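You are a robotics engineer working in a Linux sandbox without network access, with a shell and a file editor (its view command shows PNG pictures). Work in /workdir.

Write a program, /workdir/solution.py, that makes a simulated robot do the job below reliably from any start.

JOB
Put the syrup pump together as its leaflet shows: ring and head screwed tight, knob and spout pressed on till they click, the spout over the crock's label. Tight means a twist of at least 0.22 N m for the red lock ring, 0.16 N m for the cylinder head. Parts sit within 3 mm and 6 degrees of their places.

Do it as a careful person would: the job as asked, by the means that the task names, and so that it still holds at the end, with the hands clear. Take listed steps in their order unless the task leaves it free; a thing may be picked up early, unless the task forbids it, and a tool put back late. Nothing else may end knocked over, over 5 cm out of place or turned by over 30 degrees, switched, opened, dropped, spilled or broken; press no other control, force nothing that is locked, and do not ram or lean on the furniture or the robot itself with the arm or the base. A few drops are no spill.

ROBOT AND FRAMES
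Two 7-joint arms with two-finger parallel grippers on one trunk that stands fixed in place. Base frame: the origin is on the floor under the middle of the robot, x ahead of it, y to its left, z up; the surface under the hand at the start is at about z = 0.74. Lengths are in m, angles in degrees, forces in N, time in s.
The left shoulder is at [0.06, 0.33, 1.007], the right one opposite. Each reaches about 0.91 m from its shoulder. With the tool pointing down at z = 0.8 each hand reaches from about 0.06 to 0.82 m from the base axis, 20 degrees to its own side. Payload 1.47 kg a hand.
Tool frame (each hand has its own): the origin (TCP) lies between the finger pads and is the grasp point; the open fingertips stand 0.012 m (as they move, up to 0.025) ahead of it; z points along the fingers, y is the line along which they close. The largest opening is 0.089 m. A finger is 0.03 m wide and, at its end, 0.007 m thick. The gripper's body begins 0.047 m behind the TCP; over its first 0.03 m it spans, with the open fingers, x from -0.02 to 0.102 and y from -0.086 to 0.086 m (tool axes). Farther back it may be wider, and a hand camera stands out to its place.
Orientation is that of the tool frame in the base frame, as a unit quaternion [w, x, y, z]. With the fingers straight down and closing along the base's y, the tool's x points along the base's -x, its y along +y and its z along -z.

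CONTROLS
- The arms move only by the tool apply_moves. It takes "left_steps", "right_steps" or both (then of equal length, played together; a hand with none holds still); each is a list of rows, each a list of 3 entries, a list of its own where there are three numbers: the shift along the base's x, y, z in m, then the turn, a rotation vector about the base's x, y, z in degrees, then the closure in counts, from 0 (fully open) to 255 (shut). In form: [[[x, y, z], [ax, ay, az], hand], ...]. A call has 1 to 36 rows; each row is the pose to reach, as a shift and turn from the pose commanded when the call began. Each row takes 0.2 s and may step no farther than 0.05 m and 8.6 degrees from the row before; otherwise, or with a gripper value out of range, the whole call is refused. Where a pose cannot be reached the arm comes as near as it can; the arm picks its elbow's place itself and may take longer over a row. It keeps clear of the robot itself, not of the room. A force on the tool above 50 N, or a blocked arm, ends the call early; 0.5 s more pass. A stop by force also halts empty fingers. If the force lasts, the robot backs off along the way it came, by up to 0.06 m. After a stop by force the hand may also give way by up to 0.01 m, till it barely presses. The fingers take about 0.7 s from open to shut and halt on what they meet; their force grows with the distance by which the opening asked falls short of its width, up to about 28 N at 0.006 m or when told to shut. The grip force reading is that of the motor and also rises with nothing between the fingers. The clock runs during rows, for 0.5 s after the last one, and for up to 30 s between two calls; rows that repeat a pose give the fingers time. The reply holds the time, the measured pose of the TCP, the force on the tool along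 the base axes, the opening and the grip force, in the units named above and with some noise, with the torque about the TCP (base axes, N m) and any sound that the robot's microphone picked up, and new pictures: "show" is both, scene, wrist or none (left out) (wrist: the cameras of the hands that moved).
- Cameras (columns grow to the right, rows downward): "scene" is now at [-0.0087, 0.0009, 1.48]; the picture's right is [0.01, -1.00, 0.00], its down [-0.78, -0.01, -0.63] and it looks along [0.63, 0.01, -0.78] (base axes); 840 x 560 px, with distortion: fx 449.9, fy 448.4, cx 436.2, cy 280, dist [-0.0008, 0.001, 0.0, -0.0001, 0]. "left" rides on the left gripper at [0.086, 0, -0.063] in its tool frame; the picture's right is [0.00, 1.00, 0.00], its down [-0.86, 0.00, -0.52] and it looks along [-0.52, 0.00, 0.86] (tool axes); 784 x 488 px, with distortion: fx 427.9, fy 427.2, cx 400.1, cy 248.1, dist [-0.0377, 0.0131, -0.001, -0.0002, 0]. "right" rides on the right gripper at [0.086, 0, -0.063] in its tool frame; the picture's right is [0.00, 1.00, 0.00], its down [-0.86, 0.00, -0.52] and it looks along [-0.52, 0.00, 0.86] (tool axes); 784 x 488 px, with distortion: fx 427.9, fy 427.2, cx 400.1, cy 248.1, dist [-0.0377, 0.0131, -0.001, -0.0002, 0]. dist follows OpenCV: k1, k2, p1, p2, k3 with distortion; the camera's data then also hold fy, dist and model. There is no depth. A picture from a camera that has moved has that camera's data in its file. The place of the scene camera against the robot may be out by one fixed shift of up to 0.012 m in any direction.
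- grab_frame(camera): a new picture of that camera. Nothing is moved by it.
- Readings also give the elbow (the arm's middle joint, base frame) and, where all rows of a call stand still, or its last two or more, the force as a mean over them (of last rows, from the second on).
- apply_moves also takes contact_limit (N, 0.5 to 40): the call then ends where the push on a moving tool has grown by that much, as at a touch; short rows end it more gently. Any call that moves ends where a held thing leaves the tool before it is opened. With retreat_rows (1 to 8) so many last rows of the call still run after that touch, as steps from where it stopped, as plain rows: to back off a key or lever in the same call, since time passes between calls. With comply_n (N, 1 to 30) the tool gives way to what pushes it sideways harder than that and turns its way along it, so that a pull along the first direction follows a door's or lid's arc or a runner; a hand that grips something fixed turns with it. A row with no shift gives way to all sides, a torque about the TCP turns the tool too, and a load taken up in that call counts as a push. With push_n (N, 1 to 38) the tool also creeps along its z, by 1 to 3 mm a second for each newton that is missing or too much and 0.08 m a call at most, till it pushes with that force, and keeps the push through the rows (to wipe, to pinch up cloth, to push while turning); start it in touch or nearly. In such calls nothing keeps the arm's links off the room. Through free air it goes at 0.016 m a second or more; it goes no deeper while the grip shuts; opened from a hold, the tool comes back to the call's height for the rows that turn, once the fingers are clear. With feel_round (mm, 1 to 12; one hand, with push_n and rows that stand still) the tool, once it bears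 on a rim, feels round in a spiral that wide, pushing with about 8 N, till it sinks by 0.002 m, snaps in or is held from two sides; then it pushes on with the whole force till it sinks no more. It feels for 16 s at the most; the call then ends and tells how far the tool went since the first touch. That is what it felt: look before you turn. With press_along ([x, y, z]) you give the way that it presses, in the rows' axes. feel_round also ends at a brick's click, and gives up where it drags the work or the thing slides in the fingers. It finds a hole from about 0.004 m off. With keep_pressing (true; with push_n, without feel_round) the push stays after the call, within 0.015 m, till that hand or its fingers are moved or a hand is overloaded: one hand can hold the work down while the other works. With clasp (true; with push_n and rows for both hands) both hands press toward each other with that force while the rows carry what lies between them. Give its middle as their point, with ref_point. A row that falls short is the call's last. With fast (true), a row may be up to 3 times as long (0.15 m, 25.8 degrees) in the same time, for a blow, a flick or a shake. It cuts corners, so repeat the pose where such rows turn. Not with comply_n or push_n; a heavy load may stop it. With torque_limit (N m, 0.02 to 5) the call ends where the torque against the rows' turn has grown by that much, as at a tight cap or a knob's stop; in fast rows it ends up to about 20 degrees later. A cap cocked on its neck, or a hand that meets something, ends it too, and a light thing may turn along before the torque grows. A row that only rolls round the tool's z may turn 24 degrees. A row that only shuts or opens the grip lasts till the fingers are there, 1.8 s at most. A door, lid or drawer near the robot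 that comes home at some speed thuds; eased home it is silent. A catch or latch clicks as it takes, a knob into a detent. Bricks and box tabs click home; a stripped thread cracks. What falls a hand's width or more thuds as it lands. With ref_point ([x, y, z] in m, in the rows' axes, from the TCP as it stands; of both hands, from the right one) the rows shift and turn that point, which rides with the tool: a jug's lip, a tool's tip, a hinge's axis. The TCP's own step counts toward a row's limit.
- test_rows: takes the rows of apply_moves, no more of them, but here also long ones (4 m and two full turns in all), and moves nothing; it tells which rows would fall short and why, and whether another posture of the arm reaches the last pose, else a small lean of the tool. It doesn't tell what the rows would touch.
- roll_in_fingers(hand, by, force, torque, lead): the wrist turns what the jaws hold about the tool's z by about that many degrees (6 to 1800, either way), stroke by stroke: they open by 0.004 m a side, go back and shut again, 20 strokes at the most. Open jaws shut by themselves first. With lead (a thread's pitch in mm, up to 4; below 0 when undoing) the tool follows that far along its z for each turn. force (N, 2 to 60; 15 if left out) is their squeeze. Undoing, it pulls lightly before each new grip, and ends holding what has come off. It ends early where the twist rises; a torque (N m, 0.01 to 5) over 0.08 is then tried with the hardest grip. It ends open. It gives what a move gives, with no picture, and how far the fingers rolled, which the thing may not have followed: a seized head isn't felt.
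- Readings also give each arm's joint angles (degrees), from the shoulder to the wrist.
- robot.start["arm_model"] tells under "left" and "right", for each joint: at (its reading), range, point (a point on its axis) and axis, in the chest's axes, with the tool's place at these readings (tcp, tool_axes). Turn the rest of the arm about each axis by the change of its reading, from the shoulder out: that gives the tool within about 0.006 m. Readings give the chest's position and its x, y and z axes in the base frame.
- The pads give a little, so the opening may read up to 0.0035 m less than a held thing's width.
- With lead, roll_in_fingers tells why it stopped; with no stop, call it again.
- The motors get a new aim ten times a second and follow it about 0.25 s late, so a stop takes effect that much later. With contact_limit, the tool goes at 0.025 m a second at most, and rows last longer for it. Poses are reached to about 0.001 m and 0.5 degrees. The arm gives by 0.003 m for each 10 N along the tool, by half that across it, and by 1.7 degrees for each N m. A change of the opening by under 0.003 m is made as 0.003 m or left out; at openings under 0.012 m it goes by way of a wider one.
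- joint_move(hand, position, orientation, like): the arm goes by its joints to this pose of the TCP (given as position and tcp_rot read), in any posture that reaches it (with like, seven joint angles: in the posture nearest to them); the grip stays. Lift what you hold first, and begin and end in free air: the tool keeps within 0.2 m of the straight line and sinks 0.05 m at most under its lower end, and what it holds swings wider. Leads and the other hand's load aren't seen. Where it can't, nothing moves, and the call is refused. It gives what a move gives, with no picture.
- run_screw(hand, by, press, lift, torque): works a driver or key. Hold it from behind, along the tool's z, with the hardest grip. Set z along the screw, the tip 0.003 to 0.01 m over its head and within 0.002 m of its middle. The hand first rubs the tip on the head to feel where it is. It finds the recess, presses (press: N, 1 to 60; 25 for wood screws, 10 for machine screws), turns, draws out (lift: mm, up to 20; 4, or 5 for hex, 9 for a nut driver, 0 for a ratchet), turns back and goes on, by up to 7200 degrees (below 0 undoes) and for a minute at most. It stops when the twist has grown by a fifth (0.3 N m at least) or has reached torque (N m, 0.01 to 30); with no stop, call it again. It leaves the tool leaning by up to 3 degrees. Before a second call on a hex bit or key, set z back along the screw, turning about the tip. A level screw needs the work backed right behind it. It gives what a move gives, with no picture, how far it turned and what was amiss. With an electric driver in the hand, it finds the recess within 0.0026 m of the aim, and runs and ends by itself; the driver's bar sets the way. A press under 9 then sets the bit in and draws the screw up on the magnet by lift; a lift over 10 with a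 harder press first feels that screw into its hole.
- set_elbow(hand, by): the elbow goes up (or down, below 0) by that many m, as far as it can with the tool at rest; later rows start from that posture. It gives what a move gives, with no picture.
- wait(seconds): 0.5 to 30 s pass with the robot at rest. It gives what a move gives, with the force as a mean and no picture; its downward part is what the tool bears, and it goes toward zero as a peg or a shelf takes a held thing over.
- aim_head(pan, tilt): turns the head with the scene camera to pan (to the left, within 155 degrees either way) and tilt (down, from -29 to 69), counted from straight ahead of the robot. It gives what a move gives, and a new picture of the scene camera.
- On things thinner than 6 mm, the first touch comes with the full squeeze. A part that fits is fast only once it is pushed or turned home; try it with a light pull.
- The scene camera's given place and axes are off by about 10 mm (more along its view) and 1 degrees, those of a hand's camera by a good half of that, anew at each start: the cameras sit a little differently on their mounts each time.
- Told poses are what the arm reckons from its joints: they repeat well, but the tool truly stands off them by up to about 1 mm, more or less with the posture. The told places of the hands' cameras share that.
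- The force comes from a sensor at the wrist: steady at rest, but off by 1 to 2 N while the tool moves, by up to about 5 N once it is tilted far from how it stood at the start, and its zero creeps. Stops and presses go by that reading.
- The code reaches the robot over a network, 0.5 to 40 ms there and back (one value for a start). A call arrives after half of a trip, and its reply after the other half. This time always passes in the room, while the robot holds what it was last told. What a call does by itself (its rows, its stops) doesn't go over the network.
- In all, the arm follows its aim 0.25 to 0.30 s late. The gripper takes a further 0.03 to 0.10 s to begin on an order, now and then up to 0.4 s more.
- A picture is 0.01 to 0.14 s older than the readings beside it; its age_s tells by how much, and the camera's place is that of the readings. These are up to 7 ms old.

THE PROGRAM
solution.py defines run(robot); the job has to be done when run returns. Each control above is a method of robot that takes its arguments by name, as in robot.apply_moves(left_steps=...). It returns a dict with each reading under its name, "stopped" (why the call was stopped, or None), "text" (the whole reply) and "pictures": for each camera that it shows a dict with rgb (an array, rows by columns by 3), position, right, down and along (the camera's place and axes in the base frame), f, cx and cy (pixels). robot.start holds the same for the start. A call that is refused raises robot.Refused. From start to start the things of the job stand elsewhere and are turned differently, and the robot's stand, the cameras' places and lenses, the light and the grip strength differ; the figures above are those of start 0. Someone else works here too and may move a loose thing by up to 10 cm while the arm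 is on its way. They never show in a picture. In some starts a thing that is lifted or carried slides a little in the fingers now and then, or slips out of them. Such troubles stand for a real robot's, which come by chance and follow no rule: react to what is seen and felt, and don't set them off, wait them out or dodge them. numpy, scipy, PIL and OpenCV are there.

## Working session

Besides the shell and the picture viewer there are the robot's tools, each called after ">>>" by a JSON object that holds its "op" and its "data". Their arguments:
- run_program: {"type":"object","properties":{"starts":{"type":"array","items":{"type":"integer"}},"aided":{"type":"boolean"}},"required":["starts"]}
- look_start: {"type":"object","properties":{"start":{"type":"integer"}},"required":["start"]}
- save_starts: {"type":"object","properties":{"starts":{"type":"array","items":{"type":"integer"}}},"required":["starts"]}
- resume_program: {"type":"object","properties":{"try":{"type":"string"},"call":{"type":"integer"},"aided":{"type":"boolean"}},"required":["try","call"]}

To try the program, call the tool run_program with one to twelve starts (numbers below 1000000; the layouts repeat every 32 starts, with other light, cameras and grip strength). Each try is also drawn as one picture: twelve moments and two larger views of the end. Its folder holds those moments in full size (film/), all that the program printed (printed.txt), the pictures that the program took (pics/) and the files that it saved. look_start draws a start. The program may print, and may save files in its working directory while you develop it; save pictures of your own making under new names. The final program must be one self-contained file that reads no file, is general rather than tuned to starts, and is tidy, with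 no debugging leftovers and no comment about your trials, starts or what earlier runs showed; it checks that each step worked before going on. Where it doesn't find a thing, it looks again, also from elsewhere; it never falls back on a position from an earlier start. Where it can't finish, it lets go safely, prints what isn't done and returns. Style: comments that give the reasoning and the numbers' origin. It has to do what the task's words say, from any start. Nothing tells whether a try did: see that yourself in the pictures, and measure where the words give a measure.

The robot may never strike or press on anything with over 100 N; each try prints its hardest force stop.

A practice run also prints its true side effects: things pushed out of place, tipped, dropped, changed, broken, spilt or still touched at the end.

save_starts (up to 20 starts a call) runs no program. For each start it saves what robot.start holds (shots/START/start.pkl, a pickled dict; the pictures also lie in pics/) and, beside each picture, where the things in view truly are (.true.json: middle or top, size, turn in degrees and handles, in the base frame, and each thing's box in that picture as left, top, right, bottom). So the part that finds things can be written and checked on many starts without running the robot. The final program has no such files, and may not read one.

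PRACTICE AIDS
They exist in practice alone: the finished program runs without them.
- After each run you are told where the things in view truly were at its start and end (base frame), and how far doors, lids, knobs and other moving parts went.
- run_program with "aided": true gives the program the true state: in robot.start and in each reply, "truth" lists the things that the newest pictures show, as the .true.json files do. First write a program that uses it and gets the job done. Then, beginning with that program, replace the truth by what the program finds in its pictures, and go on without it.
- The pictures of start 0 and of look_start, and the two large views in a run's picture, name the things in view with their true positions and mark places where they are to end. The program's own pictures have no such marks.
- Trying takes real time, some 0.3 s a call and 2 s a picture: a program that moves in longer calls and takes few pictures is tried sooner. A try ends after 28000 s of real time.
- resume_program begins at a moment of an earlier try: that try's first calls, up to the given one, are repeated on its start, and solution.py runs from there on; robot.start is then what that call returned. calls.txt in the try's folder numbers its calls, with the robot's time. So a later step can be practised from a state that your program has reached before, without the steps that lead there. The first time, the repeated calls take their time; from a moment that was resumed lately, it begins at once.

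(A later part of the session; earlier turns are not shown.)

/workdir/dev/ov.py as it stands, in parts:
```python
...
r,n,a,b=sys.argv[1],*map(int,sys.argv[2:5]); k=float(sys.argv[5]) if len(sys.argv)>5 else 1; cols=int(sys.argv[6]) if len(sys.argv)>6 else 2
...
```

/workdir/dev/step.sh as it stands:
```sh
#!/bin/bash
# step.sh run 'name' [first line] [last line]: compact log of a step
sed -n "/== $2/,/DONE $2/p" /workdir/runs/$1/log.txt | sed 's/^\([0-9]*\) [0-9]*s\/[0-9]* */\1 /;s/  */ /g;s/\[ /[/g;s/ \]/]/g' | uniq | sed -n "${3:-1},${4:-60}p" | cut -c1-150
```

>>> {"op": "run_program", "data": {"starts": [60,33,34,36,37,38,39,40,41,42,46,47], "aided": true}}

```text
start 60: the program ran to its end; ended at 1195 s after 764 calls; force stops 0; side effects: none; picture: runs/030_start60/film.png
truly, at the start (base frame, m): syrup crock middle [0.68, 0.002, 0.79], turned 98.0 degrees; pump body middle [0.632, 0.143, 0.804], turned -90.0 degrees; crock cover middle [0.71, 0.268, 0.748], turned -92.0 degrees; large valve ball middle [0.531, -0.041, 0.749], turned 92.0 degrees; small valve ball middle [0.534, -0.149, 0.754], turned 1.0 degrees; pump spring middle [0.468, -0.035, 0.775], turned -55.0 degrees; plunger middle [0.634, -0.119, 0.795], turned 168.0 degrees; portion collar middle [0.836, -0.263, 0.746], turned 89.0 degrees; portion collar middle [0.459, -0.263, 0.746], turned 172.0 degrees; red lock ring middle [0.486, 0.048, 0.746], turned -118.0 degrees; cylinder head middle [0.566, 0.241, 0.748], turned 90.0 degrees; pump knob middle [0.897, -0.149, 0.753], turned -159.0 degrees; pump spout middle [0.591, -0.245, 0.775], turned -90.0 degrees; black roller middle [0.675, -0.355, 0.765], turned -90.0 degrees; crumb pan middle [0.5, -0.45, 0.749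], turned -90.0 degrees; red roller middle [0.675, -0.417, 0.765], turned -90.0 degrees
truly, at the end (base frame, m): syrup crock middle [0.68, 0.002, 0.79], turned 98.0 degrees; pump body middle [0.682, 0.001, 0.81], turned 98.0 degrees; crock cover middle [0.681, 0.001, 0.848], turned 98.0 degrees; small valve ball middle [0.732, 0.006, 0.859], turned 10.0 degrees; plunger middle [0.642, -0.005, 0.887], turned -159.0 degrees; portion collar middle [0.643, -0.004, 0.886], turned 102.0 degrees; portion collar middle [0.643, -0.004, 0.898], turned 68.0 degrees; red lock ring middle [0.642, -0.005, 0.849], turned -17.0 degrees; cylinder head middle [0.642, -0.005, 0.872], turned 79.0 degrees; pump knob middle [0.642, -0.005, 0.937], turned -144.0 degrees; pump spout middle [0.763, 0.013, 0.885], turned 100.0 degrees; brass thumb nut middle [0.48, -0.592, 0.748], turned -90.0 degrees; crumb pan middle [0.5, -0.45, 0.749], turned -90.0 degrees; brass thumb nut middle [0.48, -0.654, 0.748], turned -90.0 degrees; green nozzle cap middle [0.48, -0.716, 0.75], turned -90.0 degrees; black thumb nut middle [0.615, 0.662, 0.822], turned -90.0 degrees
plunger: no hand can get at it
The pump is together.

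start 33: the program ran to its end; ended at 1264 s after 765 calls; force stops 0; side effects: none; picture: runs/030_start33/film.png
truly, at the start (base frame, m): syrup crock middle [0.54, -0.002, 0.79], turned -81.0 degrees; pump body middle [0.473, 0.159, 0.804], turned -97.0 degrees; crock cover middle [0.645, 0.323, 0.748], turned 85.0 degrees; large valve ball middle [0.441, -0.214, 0.757], turned -90.0 degrees; small valve ball middle [0.527, -0.252, 0.754], turned 162.0 degrees; pump spring middle [0.71, -0.037, 0.775], turned -35.0 degrees; plunger middle [0.677, -0.167, 0.795], turned 88.0 degrees; portion collar middle [0.603, -0.265, 0.754], turned 158.0 degrees; portion collar middle [0.489, -0.14, 0.754], turned -114.0 degrees; red lock ring middle [0.387, 0.025, 0.746], turned -19.0 degrees; cylinder head middle [0.427, 0.306, 0.748], turned -114.0 degrees; pump knob middle [0.69, 0.086, 0.753], turned 70.0 degrees; pump spout middle [0.366, -0.123, 0.752], turned 3.0 degrees; crumb pan middle [0.45, -0.45, 0.749], turned -90.0 degrees; black roller middle [0.625, -0.355, 0.765], turned -90.0 degrees; red roller middle [0.625, -0.417, 0.765], turned -90.0 degrees
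truly, at the end (base frame, m): syrup crock middle [0.542, -0.002, 0.79], turned -81.0 degrees; pump body middle [0.541, -0.001, 0.81], turned -82.0 degrees; crock cover middle [0.541, -0.002, 0.848], turned -82.0 degrees; small valve ball middle [0.492, -0.009, 0.859], turned -20.0 degrees; plunger middle [0.581, 0.004, 0.887], turned -93.0 degrees; portion collar middle [0.582, 0.005, 0.898], turned 109.0 degrees; portion collar middle [0.581, 0.005, 0.886], turned -8.0 degrees; red lock ring middle [0.581, 0.004, 0.849], turned -62.0 degrees; cylinder head middle [0.581, 0.004, 0.872], turned -161.0 degrees; pump knob middle [0.581, 0.004, 0.937], turned 82.0 degrees; pump spout middle [0.46, -0.013, 0.885], turned -81.0 degrees; brass thumb nut middle [0.43, -0.592, 0.748], turned -90.0 degrees; crumb pan middle [0.45, -0.45, 0.749], turned -90.0 degrees; brass thumb nut middle [0.43, -0.654, 0.748], turned -90.0 degrees; black thumb nut middle [0.565, 0.662, 0.822], turned -90.0 degrees; green nozzle cap middle [0.43, -0.716, 0.75], turned -90.0 degrees
The pump is together.

start 34: the program ran to its end; ended at 1323 s after 848 calls; force stops 0; side effects: none; picture: runs/030_start34/film.png
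truly, at the start (base frame, m): syrup crock middle [0.518, -0.029, 0.79], turned -92.0 degrees; pump body middle [0.622, 0.099, 0.804], turned -91.0 degrees; crock cover middle [0.569, 0.25, 0.748], turned -75.0 degrees; large valve ball middle [0.666, 0.005, 0.749], turned 122.0 degrees; small valve ball middle [0.335, -0.163, 0.746], turned 23.0 degrees; pump spring middle [0.488, -0.287, 0.783], turned 176.0 degrees; plunger middle [0.439, -0.316, 0.795], turned 90.0 degrees; portion collar middle [0.357, -0.083, 0.746], turned -176.0 degrees; portion collar middle [0.607, -0.222, 0.754], turned 145.0 degrees; red lock ring middle [0.381, 0.094, 0.746], turned 27.0 degrees; cylinder head middle [0.384, 0.236, 0.748], turned 34.0 degrees; pump knob middle [0.372, -0.018, 0.753], turned 126.0 degrees; pump spout middle [0.686, -0.113, 0.752], turned 14.0 degrees; drying board middle [0.515, -0.23, 0.754], turned -90.0 degrees; black roller middle [0.575, -0.405, 0.765], turned -90.0 degrees; red roller middle [0.575, -0.467, 0.765], turned -90.0 degrees
truly, at the end (base frame, m): syrup crock middle [0.52, -0.044, 0.79], turned -82.0 degrees; pump body middle [0.519, -0.044, 0.81], turned -81.0 degrees; crock cover middle [0.52, -0.044, 0.848], turned -81.0 degrees; large valve ball middle [0.559, -0.037, 0.771], turned -22.0 degrees; small valve ball middle [0.471, -0.053, 0.859], turned 126.0 degrees; plunger middle [0.559, -0.037, 0.887], turned -86.0 degrees; portion collar middle [0.559, -0.037, 0.886], turned -111.0 degrees; portion collar middle [0.559, -0.037, 0.898], turned -91.0 degrees; red lock ring middle [0.559, -0.037, 0.849], turned -27.0 degrees; cylinder head middle [0.559, -0.037, 0.872], turned -92.0 degrees; pump knob middle [0.559, -0.037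, 0.937], turned -27.0 degrees; pump spout middle [0.439, -0.059, 0.885], turned -77.0 degrees; crumb pan middle [0.4, -0.5, 0.749], turned -90.0 degrees; black thumb nut middle [0.515, 0.612, 0.822], turned -90.0 degrees; brass thumb nut middle [0.38, -0.642, 0.748], turned -90.0 degrees; brass thumb nut middle [0.38, -0.704, 0.748], turned -90.0 degrees
pump body: it came down on nothing
The pump is together.

start 36: the program ran to its end; ended at 1309 s after 769 calls; force stops 0; side effects: none; picture: runs/030_start36/film.png
truly, at the start (base frame, m): syrup crock middle [0.613, 0.067, 0.79], turned -89.0 degrees; pump body middle [0.72, 0.187, 0.804], turned -97.0 degrees; crock cover middle [0.595, 0.346, 0.748], turned -104.0 degrees; large valve ball middle [0.796, 0.056, 0.749], turned 49.0 degrees; small valve ball middle [0.671, -0.241, 0.746], turned 74.0 degrees; pump spring middle [0.443, 0.082, 0.775], turned 8.0 degrees; plunger middle [0.515, -0.166, 0.795], turned 3.0 degrees; portion collar middle [0.746, 0.044, 0.746], turned 118.0 degrees; portion collar middle [0.523, -0.235, 0.752], turned 95.0 degrees; red lock ring middle [0.426, 0.208, 0.746], turned 4.0 degrees; cylinder head middle [0.413, 0.312, 0.748], turned -142.0 degrees; pump knob middle [0.722, -0.133, 0.761], turned -138.0 degrees; pump spout middle [0.442, -0.121, 0.752], turned 26.0 degrees; drying board middle [0.615, -0.13, 0.754], turned -90.0 degrees; crumb pan middle [0.5, -0.4, 0.749], turned -90.0 degrees; black roller middle [0.675, -0.305, 0.765], turned -90.0 degrees
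truly, at the end (base frame, m): syrup crock middle [0.577, 0.063, 0.79], turned -90.0 degrees; pump body middle [0.575, 0.065, 0.81], turned -90.0 degrees; crock cover middle [0.575, 0.065, 0.848], turned -90.0 degrees; small valve ball middle [0.524, 0.064, 0.859], turned -60.0 degrees; plunger middle [0.615, 0.065, 0.887], turned 16.0 degrees; portion collar middle [0.616, 0.065, 0.898], turned 124.0 degrees; portion collar middle [0.616, 0.065, 0.886], turned -102.0 degrees; red lock ring middle [0.615, 0.065, 0.849], turned 97.0 degrees; cylinder head middle [0.615, 0.065, 0.872], turned -47.0 degrees; pump knob middle [0.615, 0.065, 0.937], turned 158.0 degrees; pump spout middle [0.493, 0.063, 0.885], turned -88.0 degrees; brass thumb nut middle [0.48, -0.542, 0.748], turned -90.0 degrees; brass thumb nut middle [0.48, -0.604, 0.748], turned -90.0 degrees; crumb pan middle [0.5, -0.4, 0.749], turned -90.0 degrees; green nozzle cap middle [0.48, -0.666, 0.75], turned -90.0 degrees; batter nozzle middle [0.48, -0.735, 0.769], turned -90.0 degrees
The pump is together.

start 37: the program ran to its end; ended at 1212 s after 755 calls; force stops 1, the hardest at 50 N; side effects: none; picture: runs/030_start37/film.png
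truly, at the start (base frame, m): syrup crock middle [0.57, 0.01, 0.79], turned -90.0 degrees; pump body middle [0.606, 0.139, 0.804], turned 71.0 degrees; crock cover middle [0.639, 0.292, 0.748], turned -98.0 degrees; large valve ball middle [0.597, -0.067, 0.749], turned 159.0 degrees; small valve ball middle [0.448, -0.034, 0.746], turned 122.0 degrees; pump spring middle [0.525, -0.166, 0.783], turned 130.0 degrees; plunger middle [0.697, 0.02, 0.787], turned 95.0 degrees; portion collar middle [0.661, -0.295, 0.746], turned -117.0 degrees; portion collar middle [0.399, -0.022, 0.746], turned -131.0 degrees; red lock ring middle [0.45, 0.181, 0.746], turned -77.0 degrees; cylinder head middle [0.446, 0.365, 0.748], turned 121.0 degrees; pump knob middle [0.439, 0.062, 0.753], turned 18.0 degrees; pump spout middle [0.541, -0.245, 0.775], turned -90.0 degrees; drying board middle [0.565, -0.18, 0.754], turned -90.0 degrees; black roller middle [0.625, -0.355, 0.765], turned -90.0 degrees; crumb pan middle [0.45, -0.45, 0.749], turned -90.0 degrees
truly, at the end (base frame, m): syrup crock middle [0.57, 0.009, 0.79], turned -90.0 degrees; pump body middle [0.572, 0.009, 0.81], turned -92.0 degrees; crock cover middle [0.571, 0.009, 0.848], turned -92.0 degrees; small valve ball middle [0.521, 0.01, 0.859], turned -62.0 degrees; plunger middle [0.612, 0.008, 0.887], turned 96.0 degrees; portion collar middle [0.612, 0.009, 0.898], turned 23.0 degrees; portion collar middle [0.612, 0.008, 0.886], turned -169.0 degrees; red lock ring middle [0.612, 0.008, 0.849], turned 98.0 degrees; cylinder head middle [0.612, 0.008, 0.872], turned -14.0 degrees; pump knob middle [0.612, 0.008, 0.937], turned 143.0 degrees; pump spout middle [0.489, 0.011, 0.885], turned -91.0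 degrees; brass thumb nut middle [0.43, -0.592, 0.748], turned -90.0 degrees; crumb pan middle [0.45, -0.45, 0.749], turned -90.0 degrees; brass thumb nut middle [0.43, -0.654, 0.748], turned -90.0 degrees; black thumb nut middle [0.565, 0.662, 0.822], turned -90.0 degrees
knob: stopped in row 3 (right hand): the force on the tool passed its limit at 50 N (the readings are from after the stop); the commanded pose is now the measured one
The pump is together.

start 38: the program ran to its end; ended at 1132 s after 720 calls; force stops 0; side effects: none; picture: runs/030_start38/film.png
truly, at the start (base frame, m): syrup crock middle [0.59, 0.16, 0.79], turned -98.0 degrees; pump body middle [0.585, 0.306, 0.804], turned -92.0 degrees; crock cover middle [0.598, 0.461, 0.748], turned -95.0 degrees; large valve ball middle [0.387, -0.031, 0.749], turned -130.0 degrees; small valve ball middle [0.47, 0.224, 0.746], turned -18.0 degrees; pump spring middle [0.78, -0.05, 0.775], turned 59.0 degrees; plunger middle [0.468, 0.051, 0.797], turned 160.0 degrees; portion collar middle [0.422, 0.162, 0.746], turned -68.0 degrees; portion collar middle [0.394, 0.111, 0.746], turned -113.0 degrees; red lock ring middle [0.425, 0.482, 0.746], turned 118.0 degrees; cylinder head middle [0.4, 0.362, 0.748], turned -97.0 degrees; pump knob middle [0.425, 0.283, 0.753], turned 163.0 degrees; pump spout middle [0.541, -0.095, 0.775], turned -90.0 degrees; drying board middle [0.565, -0.03, 0.754], turned -90.0 degrees; black roller middle [0.625, -0.205, 0.765], turned -90.0 degrees; red roller middle [0.625, -0.267, 0.765], turned -90.0 degrees
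truly, at the end (base frame, m): syrup crock middle [0.591, 0.16, 0.79], turned -98.0 degrees; pump body middle [0.589, 0.16, 0.81], turned -99.0 degrees; crock cover middle [0.589, 0.16, 0.848], turned -99.0 degrees; plunger middle [0.629, 0.154, 0.887], turned -133.0 degrees; portion collar middle [0.628, 0.153, 0.898], turned -138.0 degrees; portion collar middle [0.629, 0.154, 0.886], turned 137.0 degrees; red lock ring middle [0.629, 0.154, 0.849], turned -164.0 degrees; cylinder head middle [0.629, 0.154, 0.872], turned 159.0 degrees; pump knob middle [0.629, 0.154, 0.937], turned -76.0 degrees; pump spout middle [0.508, 0.174, 0.885], turned -99.0 degrees; brass thumb nut middle [0.43, -0.504, 0.748], turned -90.0 degrees; brass thumb nut middle [0.43, -0.442, 0.748], turned -90.0 degrees; green nozzle cap middle [0.43, -0.566, 0.75], turned -90.0 degrees; batter nozzle middle [0.43, -0.635, 0.769], turned -90.0 degrees; nozzle holder middle [0.43, -0.635, 0.753], turned -90.0 degrees; blue spacer middle [0.415, -0.725, 0.756], turned -90.0 degrees
The pump is together.

start 39: the program ran to its end; ended at 1175 s after 723 calls; force stops 0; side effects: none; picture: runs/030_start39/film.png
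truly, at the start (base frame, m): syrup crock middle [0.563, 0.098, 0.79], turned -88.0 degrees; pump body middle [0.605, 0.234, 0.804], turned -105.0 degrees; crock cover middle [0.634, 0.385, 0.748], turned 81.0 degrees; large valve ball middle [0.435, 0.152, 0.749], turned 119.0 degrees; small valve ball middle [0.783, -0.164, 0.746], turned 50.0 degrees; pump spring middle [0.457, -0.139, 0.783], turned -57.0 degrees; plunger middle [0.394, -0.075, 0.787], turned -170.0 degrees; portion collar middle [0.392, 0.014, 0.746], turned 45.0 degrees; portion collar middle [0.399, 0.082, 0.746], turned 149.0 degrees; red lock ring middle [0.701, 0.121, 0.746], turned 86.0 degrees; cylinder head middle [0.444, 0.367, 0.748], turned 150.0 degrees; pump knob middle [0.44, 0.255, 0.753], turned 5.0 degrees; pump spout middle [0.541, -0.145, 0.775], turned -90.0 degrees; drying board middle [0.565, -0.08, 0.754], turned -90.0 degrees; black roller middle [0.625, -0.255, 0.765], turned -90.0 degrees; crumb pan middle [0.45, -0.35, 0.749], turned -90.0 degrees
truly, at the end (base frame, m): syrup crock middle [0.564, 0.098, 0.79], turned -88.0 degrees; pump body middle [0.565, 0.097, 0.81], turned -89.0 degrees; crock cover middle [0.564, 0.096, 0.848], turned -89.0 degrees; plunger middle [0.605, 0.098, 0.887], turned -41.0 degrees; portion collar middle [0.605, 0.098, 0.898], turned 144.0 degrees; portion collar middle [0.605, 0.097, 0.886], turned -42.0 degrees; red lock ring middle [0.605, 0.098, 0.849], turned 147.0 degrees; cylinder head middle [0.605, 0.098, 0.872], turned 169.0 degrees; pump knob middle [0.605, 0.098, 0.937], turned 48.0 degrees; pump spout middle [0.482, 0.094, 0.885], turned -87.0 degrees; brass thumb nut middle [0.43, -0.492, 0.748], turned -90.0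 degrees; brass thumb nut middle [0.43, -0.554, 0.748], turned -90.0 degrees; green nozzle cap middle [0.43, -0.616, 0.75], turned -90.0 degrees; batter nozzle middle [0.43, -0.685, 0.769], turned -90.0 degrees; crumb pan middle [0.45, -0.35, 0.749], turned -90.0 degrees; nozzle holder middle [0.43, -0.685, 0.753], turned -90.0 degrees
The pump is together.

start 40: the program ran to its end; ended at 1401 s after 860 calls; force stops 0; side effects: none; picture: runs/030_start40/film.png
truly, at the start (base frame, m): syrup crock middle [0.659, 0.147, 0.79], turned -88.0 degrees; pump body middle [0.696, 0.303, 0.804], turned -90.0 degrees; crock cover middle [0.684, 0.459, 0.748], turned -103.0 degrees; large valve ball middle [0.512, 0.213, 0.749], turned 165.0 degrees; small valve ball middle [0.788, 0.189, 0.746], turned 123.0 degrees; pump spring middle [0.764, -0.162, 0.772], turned -30.0 degrees; plunger middle [0.785, 0.138, 0.787], turned -171.0 degrees; portion collar middle [0.496, -0.155, 0.746], turned 24.0 degrees; portion collar middle [0.488, -0.094, 0.746], turned -74.0 degrees; red lock ring middle [0.537, 0.324, 0.746], turned -154.0 degrees; cylinder head middle [0.527, 0.439, 0.748], turned -52.0 degrees; pump knob middle [0.494, 0.011, 0.753], turned 14.0 degrees; pump spout middle [0.641, -0.095, 0.775], turned -90.0 degrees; scratched plate middle [0.75, 0.63, 0.752], turned -90.0 degrees; drying board middle [0.665, -0.03, 0.754], turned -90.0 degrees
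truly, at the end (base frame, m): syrup crock middle [0.624, 0.148, 0.79], turned -89.0 degrees; pump body middle [0.623, 0.149, 0.81], turned -90.0 degrees; crock cover middle [0.623, 0.149, 0.848], turned -92.0 degrees; plunger middle [0.663, 0.149, 0.887], turned -170.0 degrees; portion collar middle [0.663, 0.149, 0.886], turned -4.0 degrees; portion collar middle [0.663, 0.149, 0.898], turned -34.0 degrees; red lock ring middle [0.663, 0.149, 0.849], turned -39.0 degrees; cylinder head middle [0.663, 0.149, 0.872], turned -148.0 degrees; pump knob middle [0.663, 0.149, 0.937], turned 67.0 degrees; pump spout middle [0.541, 0.15, 0.885], turned -91.0 degrees; brass thumb nut middle [0.53, -0.504, 0.748], turned -90.0 degrees; green nozzle cap middle [0.53, -0.566, 0.75], turned -90.0 degrees; brass thumb nut middle [0.53, -0.442, 0.748], turned -90.0 degrees; batter nozzle middle [0.53, -0.635, 0.769], turned -90.0 degrees; nozzle holder middle [0.53, -0.635, 0.753], turned -90.0 degrees
The pump is together.

start 41: the program ran to its end; ended at 2154 s after 1314 calls; force stops 0; side effects: none; picture: runs/030_start41/film.png
truly, at the start (base frame, m): syrup crock middle [0.57, 0.073, 0.79], turned -84.0 degrees; pump body middle [0.602, 0.207, 0.804], turned -89.0 degrees; crock cover middle [0.66, 0.352, 0.748], turned -92.0 degrees; large valve ball middle [0.682, -0.098, 0.757], turned -150.0 degrees; small valve ball middle [0.718, -0.122, 0.754], turned -36.0 degrees; pump spring middle [0.71, 0.099, 0.775], turned -177.0 degrees; plunger middle [0.61, -0.119, 0.795], turned -107.0 degrees; portion collar middle [0.432, -0.213, 0.746], turned -39.0 degrees; portion collar middle [0.442, -0.006, 0.746], turned -160.0 degrees; red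 lock ring middle [0.423, 0.191, 0.746], turned 9.0 degrees; cylinder head middle [0.411, 0.108, 0.748], turned 5.0 degrees; pump knob middle [0.505, -0.16, 0.761], turned 38.0 degrees; pump spout middle [0.592, -0.191, 0.775], turned -92.0 degrees; drying board middle [0.617, -0.127, 0.754], turned -92.0 degrees; crumb pan middle [0.45, -0.4, 0.749], turned -90.0 degrees; black roller middle [0.625, -0.305, 0.765], turned -90.0 degrees
truly, at the end (base frame, m): syrup crock middle [0.571, 0.073, 0.79], turned -83.0 degrees; pump body middle [0.571, 0.074, 0.81], turned -84.0 degrees; crock cover middle [0.569, -0.057, 0.755], turned -72.0 degrees; large valve ball middle [0.682, -0.098, 0.757], turned -150.0 degrees; small valve ball middle [0.719, -0.122, 0.754], turned -36.0 degrees; pump spring middle [0.71, 0.099, 0.775], turned -177.0 degrees; plunger middle [0.61, -0.119, 0.795], turned -107.0 degrees; portion collar middle [0.432, -0.213, 0.746], turned -39.0 degrees; portion collar middle [0.442, -0.006, 0.746], turned -160.0 degrees; red lock ring middle [0.423, 0.191, 0.746], turned 9.0 degrees; cylinder head middle [0.411, 0.108, 0.748], turned 5.0 degrees; pump knob middle [0.505, -0.16, 0.761], turned 38.0 degrees; pump spout middle [0.592, -0.191, 0.775], turned -92.0 degrees; brass thumb nut middle [0.43, -0.542, 0.748], turned -90.0 degrees; brass thumb nut middle [0.43, -0.604, 0.748], turned -90.0 degrees; crumb pan middle [0.45, -0.4, 0.749], turned -90.0 degrees
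cover: it slipped out of the fingers
cover: the cover is nowhere to be seen
cover: the cover is nowhere to be seen
cover: the fingers came down on something
cover: the fingers came down on something
cover: the fingers came down on something
cover: the cover is nowhere to be seen
Not done: cover, lock ring, small ball, large ball, spring, plunger, cylinder head, collar, collar, knob, spout

start 42: the program ran to its end; ended at 1410 s after 863 calls; force stops 0; side effects: none; picture: runs/030_start42/film.png
truly, at the start (base frame, m): syrup crock middle [0.632, 0.062, 0.79], turned -89.0 degrees; pump body middle [0.674, 0.227, 0.804], turned -95.0 degrees; crock cover middle [0.639, 0.377, 0.748], turned -99.0 degrees; large valve ball middle [0.724, -0.021, 0.749], turned -16.0 degrees; small valve ball middle [0.728, -0.145, 0.754], turned -109.0 degrees; pump spring middle [0.491, -0.2, 0.783], turned -140.0 degrees; plunger middle [0.429, -0.123, 0.787], turned -120.0 degrees; portion collar middle [0.65, -0.134, 0.754], turned 0.0 degrees; portion collar middle [0.804, -0.121, 0.746], turned 115.0 degrees; red lock ring middle [0.48, 0.14, 0.746], turned 88.0 degrees; cylinder head middle [0.541, 0.239, 0.748], turned -139.0 degrees; pump knob middle [0.527, -0.082, 0.763], turned 7.0 degrees; pump spout middle [0.591, -0.195, 0.775], turned -90.0 degrees; crumb pan middle [0.5, -0.4, 0.749], turned -90.0 degrees; drying board middle [0.615, -0.13, 0.754], turned -90.0 degrees; black roller middle [0.675, -0.305, 0.765], turned -90.0 degrees
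truly, at the end (base frame, m): syrup crock middle [0.622, 0.077, 0.79], turned -89.0 degrees; pump body middle [0.624, 0.078, 0.81], turned -90.0 degrees; crock cover middle [0.623, 0.078, 0.848], turned -90.0 degrees; small valve ball middle [0.575, 0.078, 0.859], turned -32.0 degrees; plunger middle [0.664, 0.078, 0.887], turned -27.0 degrees; portion collar middle [0.664, 0.078, 0.898], turned 96.0 degrees; portion collar middle [0.664, 0.078, 0.886], turned 150.0 degrees; red lock ring middle [0.664, 0.078, 0.849], turned -169.0 degrees; cylinder head middle [0.664, 0.078, 0.872], turned -122.0 degrees; pump knob middle [0.664, 0.078, 0.937], turned 125.0 degrees; pump spout middle [0.541, 0.078, 0.885], turned -89.0 degrees; brass thumb nut middle [0.48, -0.542, 0.748], turned -90.0 degrees; brass thumb nut middle [0.48, -0.604, 0.748], turned -90.0 degrees; crumb pan middle [0.5, -0.4, 0.749], turned -90.0 degrees; green nozzle cap middle [0.48, -0.666, 0.75], turned -90.0 degrees; batter nozzle middle [0.48, -0.735, 0.769], turned -90.0 degrees
pump body: it doesn't go into the crock
The pump is together.

start 46: the program ran to its end; ended at 2099 s after 1339 calls; force stops 0; side effects: none; picture: runs/030_start46/film.png
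truly, at the start (base frame, m): syrup crock middle [0.526, 0.05, 0.79], turned -95.0 degrees; pump body middle [0.504, 0.183, 0.804], turned -98.0 degrees; crock cover middle [0.612, 0.335, 0.748], turned -88.0 degrees; large valve ball middle [0.404, 0.01, 0.749], turned -26.0 degrees; small valve ball middle [0.658, 0.114, 0.746], turned -95.0 degrees; pump spring middle [0.536, -0.121, 0.783], turned -132.0 degrees; plunger middle [0.587, -0.286, 0.78], turned 40.0 degrees; portion collar middle [0.703, -0.229, 0.746], turned 179.0 degrees; portion collar middle [0.334, 0.025, 0.746], turned -62.0 degrees; red lock ring middle [0.472, 0.382, 0.746], turned 10.0 degrees; cylinder head middle [0.373, 0.214, 0.748], turned 1.0 degrees; pump knob middle [0.363, -0.174, 0.757], turned -78.0 degrees; pump spout middle [0.491, -0.195, 0.775], turned -90.0 degrees; drying board middle [0.515, -0.13, 0.754], turned -90.0 degrees; black roller middle [0.575, -0.305, 0.765], turned -90.0 degrees; red roller middle [0.575, -0.367, 0.765], turned -90.0 degrees
truly, at the end (base frame, m): syrup crock middle [0.528, 0.05, 0.79], turned -95.0 degrees; pump body middle [0.528, 0.051, 0.81], turned -96.0 degrees; crock cover middle [0.529, 0.051, 0.848], turned -97.0 degrees; small valve ball middle [0.479, 0.056, 0.859], turned 79.0 degrees; pump spring middle [0.567, 0.048, 0.805], turned 61.0 degrees; plunger middle [0.587, -0.286, 0.78], turned 40.0 degrees; portion collar middle [0.703, -0.229, 0.746], turned 179.0 degrees; portion collar middle [0.334, 0.025, 0.746], turned -62.0 degrees; red lock ring middle [0.568, 0.047, 0.849], turned 151.0 degrees; cylinder head middle [0.373, 0.214, 0.748], turned 1.0 degrees; pump knob middle [0.363, -0.174, 0.757], turned -78.0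 degrees; pump spout middle [0.491, -0.195, 0.775], turned -90.0 degrees; brass thumb nut middle [0.38, -0.542, 0.748], turned -90.0 degrees; brass thumb nut middle [0.38, -0.604, 0.748], turned -90.0 degrees; crumb pan middle [0.4, -0.4, 0.749], turned -90.0 degrees; green nozzle cap middle [0.38, -0.666, 0.75], turned -90.0 degrees
plunger: the plunger is nowhere to be seen
plunger: the fingers didn't close on it as they should
plunger: the plunger is nowhere to be seen
plunger: the plunger is nowhere to be seen
plunger: the plunger is nowhere to be seen
plunger: the plunger is nowhere to be seen
plunger: the fingers didn't close on it as they should
Not done: plunger, cylinder head, collar, collar, knob, spout

start 47: the program ran to its end; ended at 1740 s after 1052 calls; force stops 0; side effects: none; picture: runs/030_start47/film.png
truly, at the start (base frame, m): syrup crock middle [0.664, 0.099, 0.79], turned -97.0 degrees; pump body middle [0.69, 0.236, 0.804], turned 76.0 degrees; crock cover middle [0.644, 0.402, 0.748], turned -109.0 degrees; large valve ball middle [0.472, 0.2, 0.749], turned 71.0 degrees; small valve ball middle [0.5, -0.199, 0.746], turned -95.0 degrees; pump spring middle [0.536, 0.107, 0.775], turned 33.0 degrees; plunger middle [0.516, -0.096, 0.796], turned 23.0 degrees; portion collar middle [0.748, -0.066, 0.754], turned -41.0 degrees; portion collar middle [0.445, -0.039, 0.746], turned -74.0 degrees; red lock ring middle [0.488, 0.368, 0.746], turned -70.0 degrees; cylinder head middle [0.547, 0.23, 0.748], turned -54.0 degrees; pump knob middle [0.625, -0.086, 0.761], turned 69.0 degrees; pump spout middle [0.591, -0.145, 0.775], turned -90.0 degrees; drying board middle [0.615, -0.08, 0.754], turned -90.0 degrees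; crumb pan middle [0.5, -0.35, 0.749], turned -90.0 degrees; black roller middle [0.675, -0.255, 0.765], turned -90.0 degrees
truly, at the end (base frame, m): syrup crock middle [0.662, 0.099, 0.79], turned -97.0 degrees; pump body middle [0.661, 0.099, 0.81], turned -98.0 degrees; crock cover middle [0.66, 0.099, 0.848], turned -98.0 degrees; plunger middle [0.701, 0.093, 0.887], turned 42.0 degrees; portion collar middle [0.701, 0.092, 0.898], turned -4.0 degrees; portion collar middle [0.701, 0.092, 0.886], turned 58.0 degrees; red lock ring middle [0.701, 0.093, 0.849], turned 176.0 degrees; cylinder head middle [0.701, 0.093, 0.872], turned -155.0 degrees; pump knob middle [0.701, 0.093, 0.937], turned 157.0 degrees; pump spout middle [0.58, 0.111, 0.885], turned -99.0 degrees; brass thumb nut middle [0.48, -0.492, 0.748], turned -90.0 degrees; brass thumb nut middle [0.48, -0.554, 0.748], turned -90.0 degrees; green nozzle cap middle [0.48, -0.616, 0.75], turned -90.0 degrees; batter nozzle middle [0.48, -0.685, 0.769], turned -90.0 degrees; crumb pan middle [0.5, -0.35, 0.749], turned -90.0 degrees; nozzle holder middle [0.48, -0.685, 0.753], turned -90.0 degrees
pump body: the crock is nowhere to be seen
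cover: the crock is nowhere to be seen
The pump is together.
```

```bash
cd /workdir && for s in 60 33 34 36 37 38 39 40 41 42 46 47; do echo "--- $s $(grep camera runs/030_start$s/log.txt | awk '{print $4}' | tr '\n' ' ')"; grep -E 'TROUBLE|STOP|REFUSED|SHORT|CRASH' runs/030_start$s/log.txt | cut -c1-160; done; dev/step.sh 030_start34 'pump body' 1 90
```

```text
--- 60 q0.91 q0.89 
358 567s/111 TROUBLE plunger no hand can get at it @ assemble take approach make_plan
--- 33 q0.94 q0.89 
752 1248s/186    STOP stopped in row 2 (right hand): the held thing left the tool; the commanded pose is now the measured one
--- 34 q0.98 q0.89 
90 164s/74 TROUBLE pump body it came down on nothing @ assemble put_on
792 1245s/174 REFUSED joint_move it found no way there; nothing moved
835 1308s/177    STOP stopped in row 3 (right hand): the held thing left the tool; the commanded pose is now the measured one
--- 36 q0.89 q0.92 
756 1291s/226    STOP stopped in row 3 (right hand): the held thing left the tool; the commanded pose is now the measured one
--- 37 q0.94 q0.92 
310 533s/106 REFUSED joint_move it found no way there; nothing moved
311 534s/106 REFUSED joint_move it found no way there; nothing moved
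666 1087s/153    STOP stopped in row 3 (right hand): the force on the tool passed its limit at 50 N (the readings are from after the stop); the commanded pose i
666 1087s/153 TROUBLE knob stopped in row 3 (right hand): the force on the tool passed its limit at 50 N (the readings are from after the stop); the commanded p
741 1197s/168    STOP stopped in row 1 (right hand): the held thing left the tool; the commanded pose is now the measured one
--- 38 q0.94 q0.96 
708 1116s/122    STOP stopped in row 3 (left hand): the held thing left the tool; the commanded pose is now the measured one
--- 39 q0.89 q0.96 
296 492s/86 REFUSED joint_move it found no way there; nothing moved
709 1142s/149    STOP stopped in row 2 (left hand): the held thing left the tool; the commanded pose is now the measured one
--- 40 q0.87 q0.92 
848 1372s/247    STOP stopped in row 2 (left hand): the held thing left the tool; the commanded pose is now the measured one
--- 41 q0.86 q0.83 
139 239s/81    STOP stopped (left hand): the held thing left the tool; the commanded pose is now the measured one
139 239s/81 TROUBLE cover it slipped out of the fingers @ assemble put_on aim locate recover search_for look_from go swing_over
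678 1104s/202 TROUBLE cover the cover is nowhere to be seen @ assemble take approach locate recover
804 1307s/231 TROUBLE cover the cover is nowhere to be seen @ assemble take approach locate recover
828 1346s/238 TROUBLE cover the fingers came down on something @ assemble take
855 1389s/243 TROUBLE cover the fingers came down on something @ assemble take
882 1438s/256 TROUBLE cover the fingers came down on something @ assemble take
1311 2147s/374 TROUBLE cover the cover is nowhere to be seen @ assemble take approach locate recover
--- 42 q0.89 q0.92 
164 259s/67 TROUBLE pump body it doesn't go into the crock @ assemble put_on ease_into_crock
--- 46 q0.96 q0.85 
518 792s/124 TROUBLE plunger the plunger is nowhere to be seen @ assemble take approach locate recover
547 850s/133 TROUBLE plunger the fingers didn't close on it as they should @ assemble take seize
666 1036s/161 TROUBLE plunger the plunger is nowhere to be seen @ assemble take approach locate recover
864 1330s/203 TROUBLE plunger the plunger is nowhere to be seen @ assemble take approach locate recover
979 1520s/238 TROUBLE plunger the plunger is nowhere to be seen @ assemble take approach locate recover
1306 2036s/332 TROUBLE plunger the plunger is nowhere to be seen @ assemble take approach locate recover
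1334 2088s/341 TROUBLE plunger the fingers didn't close on it as they should @ assemble take seize
--- 47 q0.83 q0.90 
204 329s/83 TROUBLE pump body the crock is nowhere to be seen @ assemble put_on aim locate recover
411 655s/135 TROUBLE cover the crock is nowhere to be seen @ assemble put_on aim locate recover
1040 1725s/291    STOP stopped in row 3 (left hand): the held thing left the tool; the commanded pose is now the measured one
54 == pump body
54 plan w38 2.0 left pad[0. 0. 12.] pick hd89 ln0 place hd88 ln0
62 measure pump body m0.37 [0.623 0.1 0.805] hd179.1 ln0.0 err[0.6 1.2 0.6] true hd179 ln0
62 find pump body m0.25 [0.662 0.059 0.804] hd-90.9 ln0.0 err[40.3 -39.8 -0.1] true hd179 ln0
62 plan w38 1.1 left pad[0. 0. 12.] pick hd89 ln0 place hd88 ln0
66 fit still_there m0.50 [0.7 -0.1 -0.1] [0.2 0.3 -0.1]
67 touches take False [-0.1 0.2 -0.1] [0.2 -0.2 0.3]
69 taken w 0.0381 28.2
76 fit check_hold m0.35 [0. 0.2 0.1] [0.1 -0.1 -0.1]
76 fit check_hold m0.46 [0.1 0.7 0.] [-0. 0. 0.1]
76 hold [0.531 0.007 0.984] hd98.3 ln0.8 err[1. 0.2 -0.4] true hd98 ln0
76 measure crock m0.38 [0.52 -0.026 0.795] hd178.3 ln0.0 err[2.4 3.2 4.6] true hd178 ln0
76 find crock m0.26 [0.553 -0.063 0.781] hd-92.1 ln0.0 err[35.2 -33.9 -8.6] true hd178 ln0
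78 touches aim False [-0.7 0. 0.1] [0.2 0. -2.4]
80 fit check_hold m0.45 [-0. 0. -0.] [-0. 0. 0.]
80 fit check_hold m0.46 [-0.1 0. 0.1] [-0.1 0. 0.1]
80 hold [0.52 -0.026 0.923] hd178.3 ln0.2 err[0.9 1. -0.3] true hd178 ln1
80 fit still_there m0.45 [0. 0.3 -0.3] [1.2 0.3 -1.]
84 touches ease_into_crock False [0.9 0. -0.2] [-0.3 0.1 -2.1]
87 touches ease_into_crock False [0.2 -0.8 0.2] [0.1 0.1 -2.6]
88 touches ease_into_crock False [0.1 0.9 -0.2] [0.1 0.1 -2.5]
90 touches put_on False [-0.4 -0.2 1.4] [-0.9 0. -0.7]
90 TROUBLE pump body it came down on nothing @ assemble put_on
95 touches set_down True [0.7 -0.6 3.9] [0.1 0.2 -2.1]
108 find crock m0.37 [0.517 -0.032 0.783] hd-1.9 ln0.0 err[-1.5 -2.9 -6.5] true hd178 ln0
108 == pump body
108 plan w38 1.0 left pad[0. 0. 12.] pick hd-91 ln0 place hd-92 ln0
114 measure pump body m0.36 [0.623 0.098 0.804] hd-179.4 ln0.0 err[0.4 -0.4 -0.4] true hd179 ln0
114 find pump body m0.36 [0.624 0.098 0.803] hd179.9 ln0.0 err[0.5 0.2 -0.5] true hd179 ln0
114 plan w38 1.0 left pad[0. 0. 12.] pick hd-89 ln0 place hd-92 ln0
118 fit still_there m0.51 [-0.6 0. -1.] [0. -0.2 0.]
119 touches take False [0.3 -0.6 -0.4] [0.1 0. 0.1]
121 taken w 0.0381 28.1
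128 fit check_hold m0.28 [-0. 0.1 0.1] [-0. 0. -0.]
128 fit check_hold m0.44 [-0.2 0.7 1.2] [0.1 -0.1 -0.3]
128 hold [0.515 -0.055 0.984] hd-123.6 ln0.7 err[0.9 -0.3 0.1] true hd-124 ln0
128 measure crock m0.36 [0.518 -0.03 0.785] hd178.4 ln0.0 err[0.5 -0.8 -4.6] true hd178 ln0
128 find crock m0.33 [0.515 -0.031 0.785] hd178.2 ln0.0 err[-2.9 -2.4 -4.7] true hd178 ln0
130 touches aim False [-0.3 0.4 0.] [0.2 0. -2.5]
132 fit check_hold m0.44 [0. -0. 0.] [-0. -0. 0.]
132 fit check_hold m0.46 [0.1 -0.3 -0.1] [0.1 0. -0.2]
132 hold [0.518 -0.029 0.914] hd178.4 ln0.4 err[0.2 -0.3 0.5] true hd178 ln1
132 fit still_there m0.66 [-0.5 0.3 -0.2] [-0.6 -0.4 -0.2]
136 touches ease_into_crock False [-0.4 -0.2 -0.1] [0.1 0.2 -2.3]
139 touches ease_into_crock False [-0.4 -0.6 -0.] [0.1 0.2 -2.5]
140 touches ease_into_crock False [1.5 -0.5 1.3] [0.3 -0.1 -2.8]
143 touches put_on True [-0.1 0.1 9.6] [-0.1 0.2 -1.6]
153 measure crock m0.35 [0.519 -0.03 0.789] hd179.0 ln0.0 err[1.8 -0.8 -1.] true hd178 ln0
153 find crock m0.33 [0.518 -0.03 0.79] hd178.0 ln0.0 err[1.1 -0.5 0.1] true hd178 ln0
153 fit inspect m0.38 [-0.5 0.4 -0.7] [-1.1 -0.4 0.3]
153 evidence 1.00
153 DONE pump body [0.519 -0.03 0.81] hd179.0 ln0.0 err[0.8 0.2 0.5] true hd178 ln0
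```

```bash
cd /workdir && dev/step.sh 030_start41 cover 1 30; echo; grep -E "crock m" runs/030_start47/log.txt | sed 's/^\([0-9]*\) [0-9]*s\/[0-9]* */\1 /;s/  */ /g;s/\[ /[/g;s/ \]/]/g' | cut -c1-100 | head -50
```

```text
112 == cover
112 plan w8 6.7 left pad[0. 0. 18.] pick hd88 ln0 place hd97 ln0
118 measure cover m0.66 [0.66 0.353 0.747] hd177.7 ln0.0 err[0. 1.4 -0.7] true hd178 ln0
118 plan w8 6.5 left pad[0. 0. 18.] pick hd88 ln0 place hd97 ln0
122 fit still_there m0.61 [0.2 0. 0.] [-0. -0.3 -0.5]
123 touches take False [-1. -0.1 -0.6] [-0.1 -0.3 0.2]
125 taken w 0.0082 27.5
132 fit check_hold m0.36 [-0.1 -0. -0.1] [0.2 0.1 0.2]
132 fit check_hold m0.52 [0.1 0.3 -0.1] [-0.5 -0. 0.7]
132 hold [0.531 0.052 0.962] hd106.7 ln0.1 err[0. 0.5 -0.3] true hd107 ln0
132 measure crock m0.20 [0.571 0.075 0.789] hd-173.7 ln0.0 err[0.1 1.5 -0.7] true hd-173 ln0
132 find crock m0.10 [0.581 0.106 0.791] hd137.4 ln0.0 err[10.1 33.4 1.3] true hd-173 ln0
139 STOP stopped (left hand): the held thing left the tool; the commanded pose is now the measured one
139 TROUBLE cover it slipped out of the fingers @ assemble put_on aim locate recover search_for look_from go swing_over
152 find crock m0.44 [0.571 0.074 0.79] hd-173.4 ln0.0 err[-0. 1. -0.4] true hd-173 ln0
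152 == cover
161 find cover m0.26 [0.569 -0.059 0.753] hd17.3 ln0.0 err[-0.3 -2.3 -2.2] true hd-162 ln172
170 find cover m0.24 [0.57 -0.058 0.756] hd17.2 ln0.0 err[1.2 -0.9 1.1] true hd-162 ln172
185 find cover m0.13 [0.848 -0.069 0.749] hd-84.7 ln0.0 err[279. -11.7 -6.1] true hd-162 ln172
196 find cover m0.24 [0.57 -0.057 0.756] hd17.5 ln0.0 err[0.6 0. 1.5] true hd-162 ln172
205 find cover m0.14 [0.633 0.607 0.754] hd90.2 ln0.0 err[63.6 664.3 -1.4] true hd-162 ln172
215 find cover m0.30 [0.569 -0.054 0.76] hd20.8 ln0.0 err[-0.1 3.5 4.6] true hd-162 ln172
225 find cover m0.11 [0.624 0.525 0.749] hd167.0 ln0.0 err[54.8 582.3 -5.7] true hd-162 ln172
238 find cover m0.19 [0.879 -0.504 0.746] hd179.7 ln0.0 err[310.1 -447.1 -9.3] true hd-162 ln172
249 find cover m0.17 [0.3 0.244 0.742] hd90.0 ln0.0 err[-268.5 301. -13.1] true hd-162 ln172
259 find cover m0.29 [0.535 -0.138 0.751] hd-92.0 ln0.0 err[-33.7 -80.6 -3.8] true hd-162 ln172
259 plan w8 9.1 right pad[0. 0. 20.] pick hd-69 ln7 place hd97 ln7
266 measure cover m0.19 [0.568 -0.056 0.754] hd17.8 ln0.0 err[-0.9 1.4 -1.2] true hd-162 ln172
266 find cover m0.21 [0.569 -0.058 0.754] hd17.8 ln0.0 err[0. -1.4 -1.1] true hd-162 ln172
275 find cover m0.30 [0.568 -0.057 0.761] hd18.0 ln0.0 err[-0.5 -0.1 5.6] true hd-162 ln172

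50 find crock m0.53 [0.662 0.1 0.79] hd173.4 ln0.0 err[-2. 1.1 0.1] true hd173 ln0
55 measure crock m0.53 [0.667 0.098 0.786] hd173.4 ln0.0 err[3.5 -1.4 -4.3] true hd173 ln0
77 measure crock m0.08 [0.663 0.099 0.792] hd173.6 ln0.0 err[-1.2 0.2 1.8] true hd173 ln0
77 find crock m0.07 [0.631 0.137 0.789] hd83.3 ln0.0 err[-32.8 38. -0.8] true hd173 ln0
91 find crock m0.16 [0.662 0.096 0.785] hd-6.8 ln0.0 err[-1.6 -2.9 -5.2] true hd173 ln0
102 find crock m0.25 [0.662 0.097 0.788] hd173.6 ln0.0 err[-2.4 -2.1 -2.4] true hd173 ln0
115 find crock m0.18 [0.635 0.104 0.79] hd-6.5 ln0.0 err[-28.8 4.6 -0.2] true hd173 ln0
128 find crock m0.15 [0.675 0.195 0.792] hd173.2 ln0.0 err[11. 95.5 2.5] true hd173 ln0
141 find crock m0.08 [0.678 0.191 0.789] hd-6.1 ln0.0 err[13.6 91.6 -1.3] true hd173 ln0
154 find crock m0.05 [0.357 0.234 0.79] hd89.9 ln0.0 err[-306.7 135.2 -0.4] true hd173 ln0
165 find crock m0.00 none
180 find crock m0.02 [0.45 0.604 0.787] hd90.1 ln0.0 err[-213.6 504.5 -2.5] true hd173 ln0
191 find crock m0.01 [1.03 -0.423 0.79] hd59.9 ln0.0 err[366.5 -522.3 -0.2] true hd173 ln0
204 find crock m0.06 [0.171 -0.391 0.791] hd-0.0 ln0.0 err[-492.5 -490.2 1.2] true hd173 ln0
222 find crock m0.50 [0.662 0.099 0.791] hd173.2 ln0.0 err[-1.6 -0.3 0.6] true hd173 ln0
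250 measure crock m0.41 [0.663 0.101 0.79] hd173.5 ln0.0 err[-1.4 1.8 0.1] true hd173 ln0
287 measure crock m0.34 [0.662 0.101 0.792] hd173.2 ln0.0 err[0.2 2.2 1.8] true hd174 ln0
287 find crock m0.34 [0.662 0.101 0.793] hd172.7 ln0.0 err[0.1 2.5 2.7] true hd174 ln0
307 measure crock m0.19 [0.662 0.101 0.791] hd173.3 ln0.0 err[-0.1 2.4 1.4] true hd174 ln0
307 find crock m0.15 [0.662 0.101 0.789] hd171.9 ln0.0 err[-0.1 1.6 -0.6] true hd174 ln0
316 find crock m0.12 [0.903 0.185 0.788] hd89.7 ln0.0 err[240.8 85.9 -2.5] true hd174 ln0
325 find crock m0.11 [0.741 0.096 0.793] hd0.2 ln0.0 err[78.7 -3.1 2.7] true hd174 ln0
338 find crock m0.05 [0.994 0.044 0.791] hd-90.7 ln0.0 err[332.3 -55.3 1.3] true hd174 ln0
349 find crock m0.05 [0.627 0.516 0.789] hd-138.2 ln0.0 err[-34.7 417.5 -0.8] true hd174 ln0
362 find crock m0.05 [0.961 0.163 0.796] hd89.8 ln0.0 err[299. 63.8 5.6] true hd174 ln0
373 find crock m0.05 [0.321 -0.151 0.788] hd89.8 ln0.0 err[-341.3 -249.7 -2.4] true hd174 ln0
382 find crock m0.07 [0.594 0.51 0.792] hd-10.1 ln0.0 err[-68.4 411.4 2.4] true hd174 ln0
391 find crock m0.08 [0.64 -0.474 0.787] hd-14.2 ln0.0 err[-21.5 -572.6 -3.2] true hd174 ln0
400 find crock m0.07 [0.812 -0.463 0.788] hd89.9 ln0.0 err[150.5 -561.5 -1.8] true hd174 ln0
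411 find crock m0.10 [0.598 -0.357 0.794] hd89.6 ln0.0 err[-64.4 -455.6 3.9] true hd174 ln0
429 find crock m0.39 [0.661 0.101 0.791] hd173.3 ln0.0 err[-0.5 1.6 1.5] true hd174 ln0
450 measure crock m0.26 [0.662 0.101 0.794] hd173.5 ln0.0 err[-0.3 1.8 3.9] true hd174 ln0
450 find crock m0.22 [0.662 0.1 0.794] hd174.9 ln0.0 err[-0.4 0.7 3.8] true hd174 ln0
470 measure crock m0.37 [0.663 0.1 0.791] hd173.3 ln0.0 err[0.8 1. 1.3] true hd174 ln0
470 find crock m0.20 [0.742 0.099 0.792] hd4.5 ln0.0 err[79.9 0.3 2.4] true hd174 ln0
493 measure crock m0.39 [0.662 0.101 0.792] hd173.2 ln0.0 err[0.3 1.6 2.] true hd174 ln0
513 measure crock m0.43 [0.663 0.101 0.792] hd173.2 ln0.0 err[0.8 1.6 2.] true hd174 ln0
576 measure crock m0.38 [0.662 0.1 0.793] hd172.2 ln0.0 err[0.4 0.5 2.7] true hd173 ln0
598 measure crock m0.40 [0.662 0.099 0.792] hd172.5 ln0.0 err[-0.2 0.3 1.9] true hd173 ln0
614 measure crock m0.42 [0.661 0.099 0.793] hd172.7 ln0.0 err[-0.9 0.1 2.8] true hd173 ln0
636 measure crock m0.38 [0.662 0.1 0.793] hd172.3 ln0.0 err[0.2 0.5 3.3] true hd173 ln0
651 measure crock m0.42 [0.662 0.1 0.791] hd172.2 ln0.0 err[-0.1 0.9 0.9] true hd173 ln0
671 measure crock m0.42 [0.662 0.1 0.793] hd172.3 ln0.0 err[-0.1 1. 3.] true hd173 ln0
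687 measure crock m0.42 [0.661 0.1 0.791] hd172.9 ln0.0 err[-1.2 1.5 0.9] true hd173 ln0
708 measure crock m0.40 [0.662 0.1 0.793] hd172.4 ln0.0 err[-0.3 0.8 2.9] true hd173 ln0
728 measure crock m0.38 [0.662 0.1 0.793] hd172.3 ln0.0 err[-0.4 1. 2.7] true hd173 ln0
750 measure crock m0.36 [0.662 0.099 0.794] hd172.7 ln0.0 err[-0.4 0.5 4.] true hd173 ln0
750 find crock m0.36 [0.662 0.1 0.794] hd172.6 ln0.0 err[-0.5 0.5 3.9] true hd173 ln0
770 measure crock m0.35 [0.662 0.099 0.792] hd172.2 ln0.0 err[-0.2 0.4 2.3] true hd173 ln0
770 find crock m0.35 [0.662 0.099 0.792] hd172.3 ln0.0 err[-0.3 0.4 2.3] true hd173 ln0
```

```bash
cd /workdir && grep -l "slipped out" runs/*/log.txt; grep -h "slipped out" runs/*/log.txt | cut -c1-150; cat dev/pics.py; cat dev/ov.py; python dev/pics.py 030_start47 70 77 1 2; cp dev/a.png /tmp/a1.png; python dev/pics.py 030_start47 300 307 1 2;  cp dev/a.png /tmp/a2.png; python dev/pics.py 030_start41 126 132 1 2; python -c "
import cv2,numpy as np
cv2.imwrite('/workdir/dev/a.png',cv2.resize(np.vstack([cv2.imread(f) for f in ['/tmp/a1.png','/tmp/a2.png','/workdir/dev/a.png']]),None,fx=.85,fy=.85))"
```

```text
runs/023_start19/log.txt
runs/023_start9/log.txt
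runs/030_start41/log.txt
93 162s/52 TROUBLE pump body it slipped out of the fingers @ assemble:1966 put_on:1789 look_closely:1429 go:1357 move:1286 follow:1280 act:1265
135 215s/55 TROUBLE cover it slipped out of the fingers @ assemble:1965 take:1731 move:1286 follow:1280 act:1265
139 239s/81 TROUBLE cover it slipped out of the fingers @ assemble put_on aim locate recover search_for look_from go swing_over
"""pics.py run first last [scale] [cols]: the hand pictures between two log call numbers -> dev/a.png"""
import sys,glob,cv2,numpy as np,pickle
sys.path.insert(0,'/workdir/dev'); import replay
G=replay.load(sys.argv[1]); a,b=int(sys.argv[2]),int(sys.argv[3]); sc=float(sys.argv[4]) if len(sys.argv)>4 else .6; cols=int(sys.argv[5]) if len(sys.argv)>5 else 3
n=int(open('/workdir/runs/%s/log.txt'%sys.argv[1]).readline().split()[0]); ims=[]
for k,kw,r in G['H'].old[1:]:
    if isinstance(r,str): continue
    n+=1
    if k=='grab_frame' and a<=n<=b:
        im=cv2.resize(cv2.imread(r['pictures'][kw['camera']]['file']),None,fx=sc,fy=sc,interpolation=cv2.INTER_AREA); cv2.putText(im,str(n),(4,16),0,.5,(0,255,255)); ims.append(im)
cols=min(cols,len(ims)); ims+=[ims[0]*0]*(-len(ims)%cols)
cv2.imwrite('/workdir/dev/a.png',np.vstack([np.hstack(ims[i:i+cols]) for i in range(0,len(ims),cols)]))
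"""ov.py run snapshot firstcall lastcall [scale] [cols]: replays and draws what is known onto the views"""
import sys,io,os,pickle
sys.path.insert(0,'/workdir/dev'); import replay
r,n,a,b=sys.argv[1],*map(int,sys.argv[2:5]); k=float(sys.argv[5]) if len(sys.argv)>5 else 1; cols=int(sys.argv[6]) if len(sys.argv)>6 else 2
G=replay.load(r,n,own='_snap' in open('/workdir/runs/%s/solution.py'%r).read()); globals().update(G); H.out=io.StringIO(); ims=[]
def draw(v,arm):
    if a<=H.n<=b:
        im=v.rgb[:,:,::-1].copy()
        for shape,f in arm.bench.standing()+([(arm.held.shape,v.tool@arm.hold)] if arm.held else []):
            for u in v.project(v.outline(shape,f)[0]): cv2.circle(im,tuple(np.round(u*8).astype(int)),6,(255,0,255),-1,cv2.LINE_AA,3)
        im=cv2.resize(im,None,fx=k,fy=k,interpolation=cv2.INTER_AREA); cv2.putText(im,str(H.n),(4,14),0,.5,(0,255,255),1); ims.append(im)
    if H.n>=b: raise Ended
_after(Arm,'look',draw)
replay.play(G)
while len(ims)%cols: ims.append(0*ims[0])
cv2.imwrite('/workdir/dev/a.png',np.vstack([np.hstack(ims[i:i+cols]) for i in range(0,len(ims),cols)]))
```

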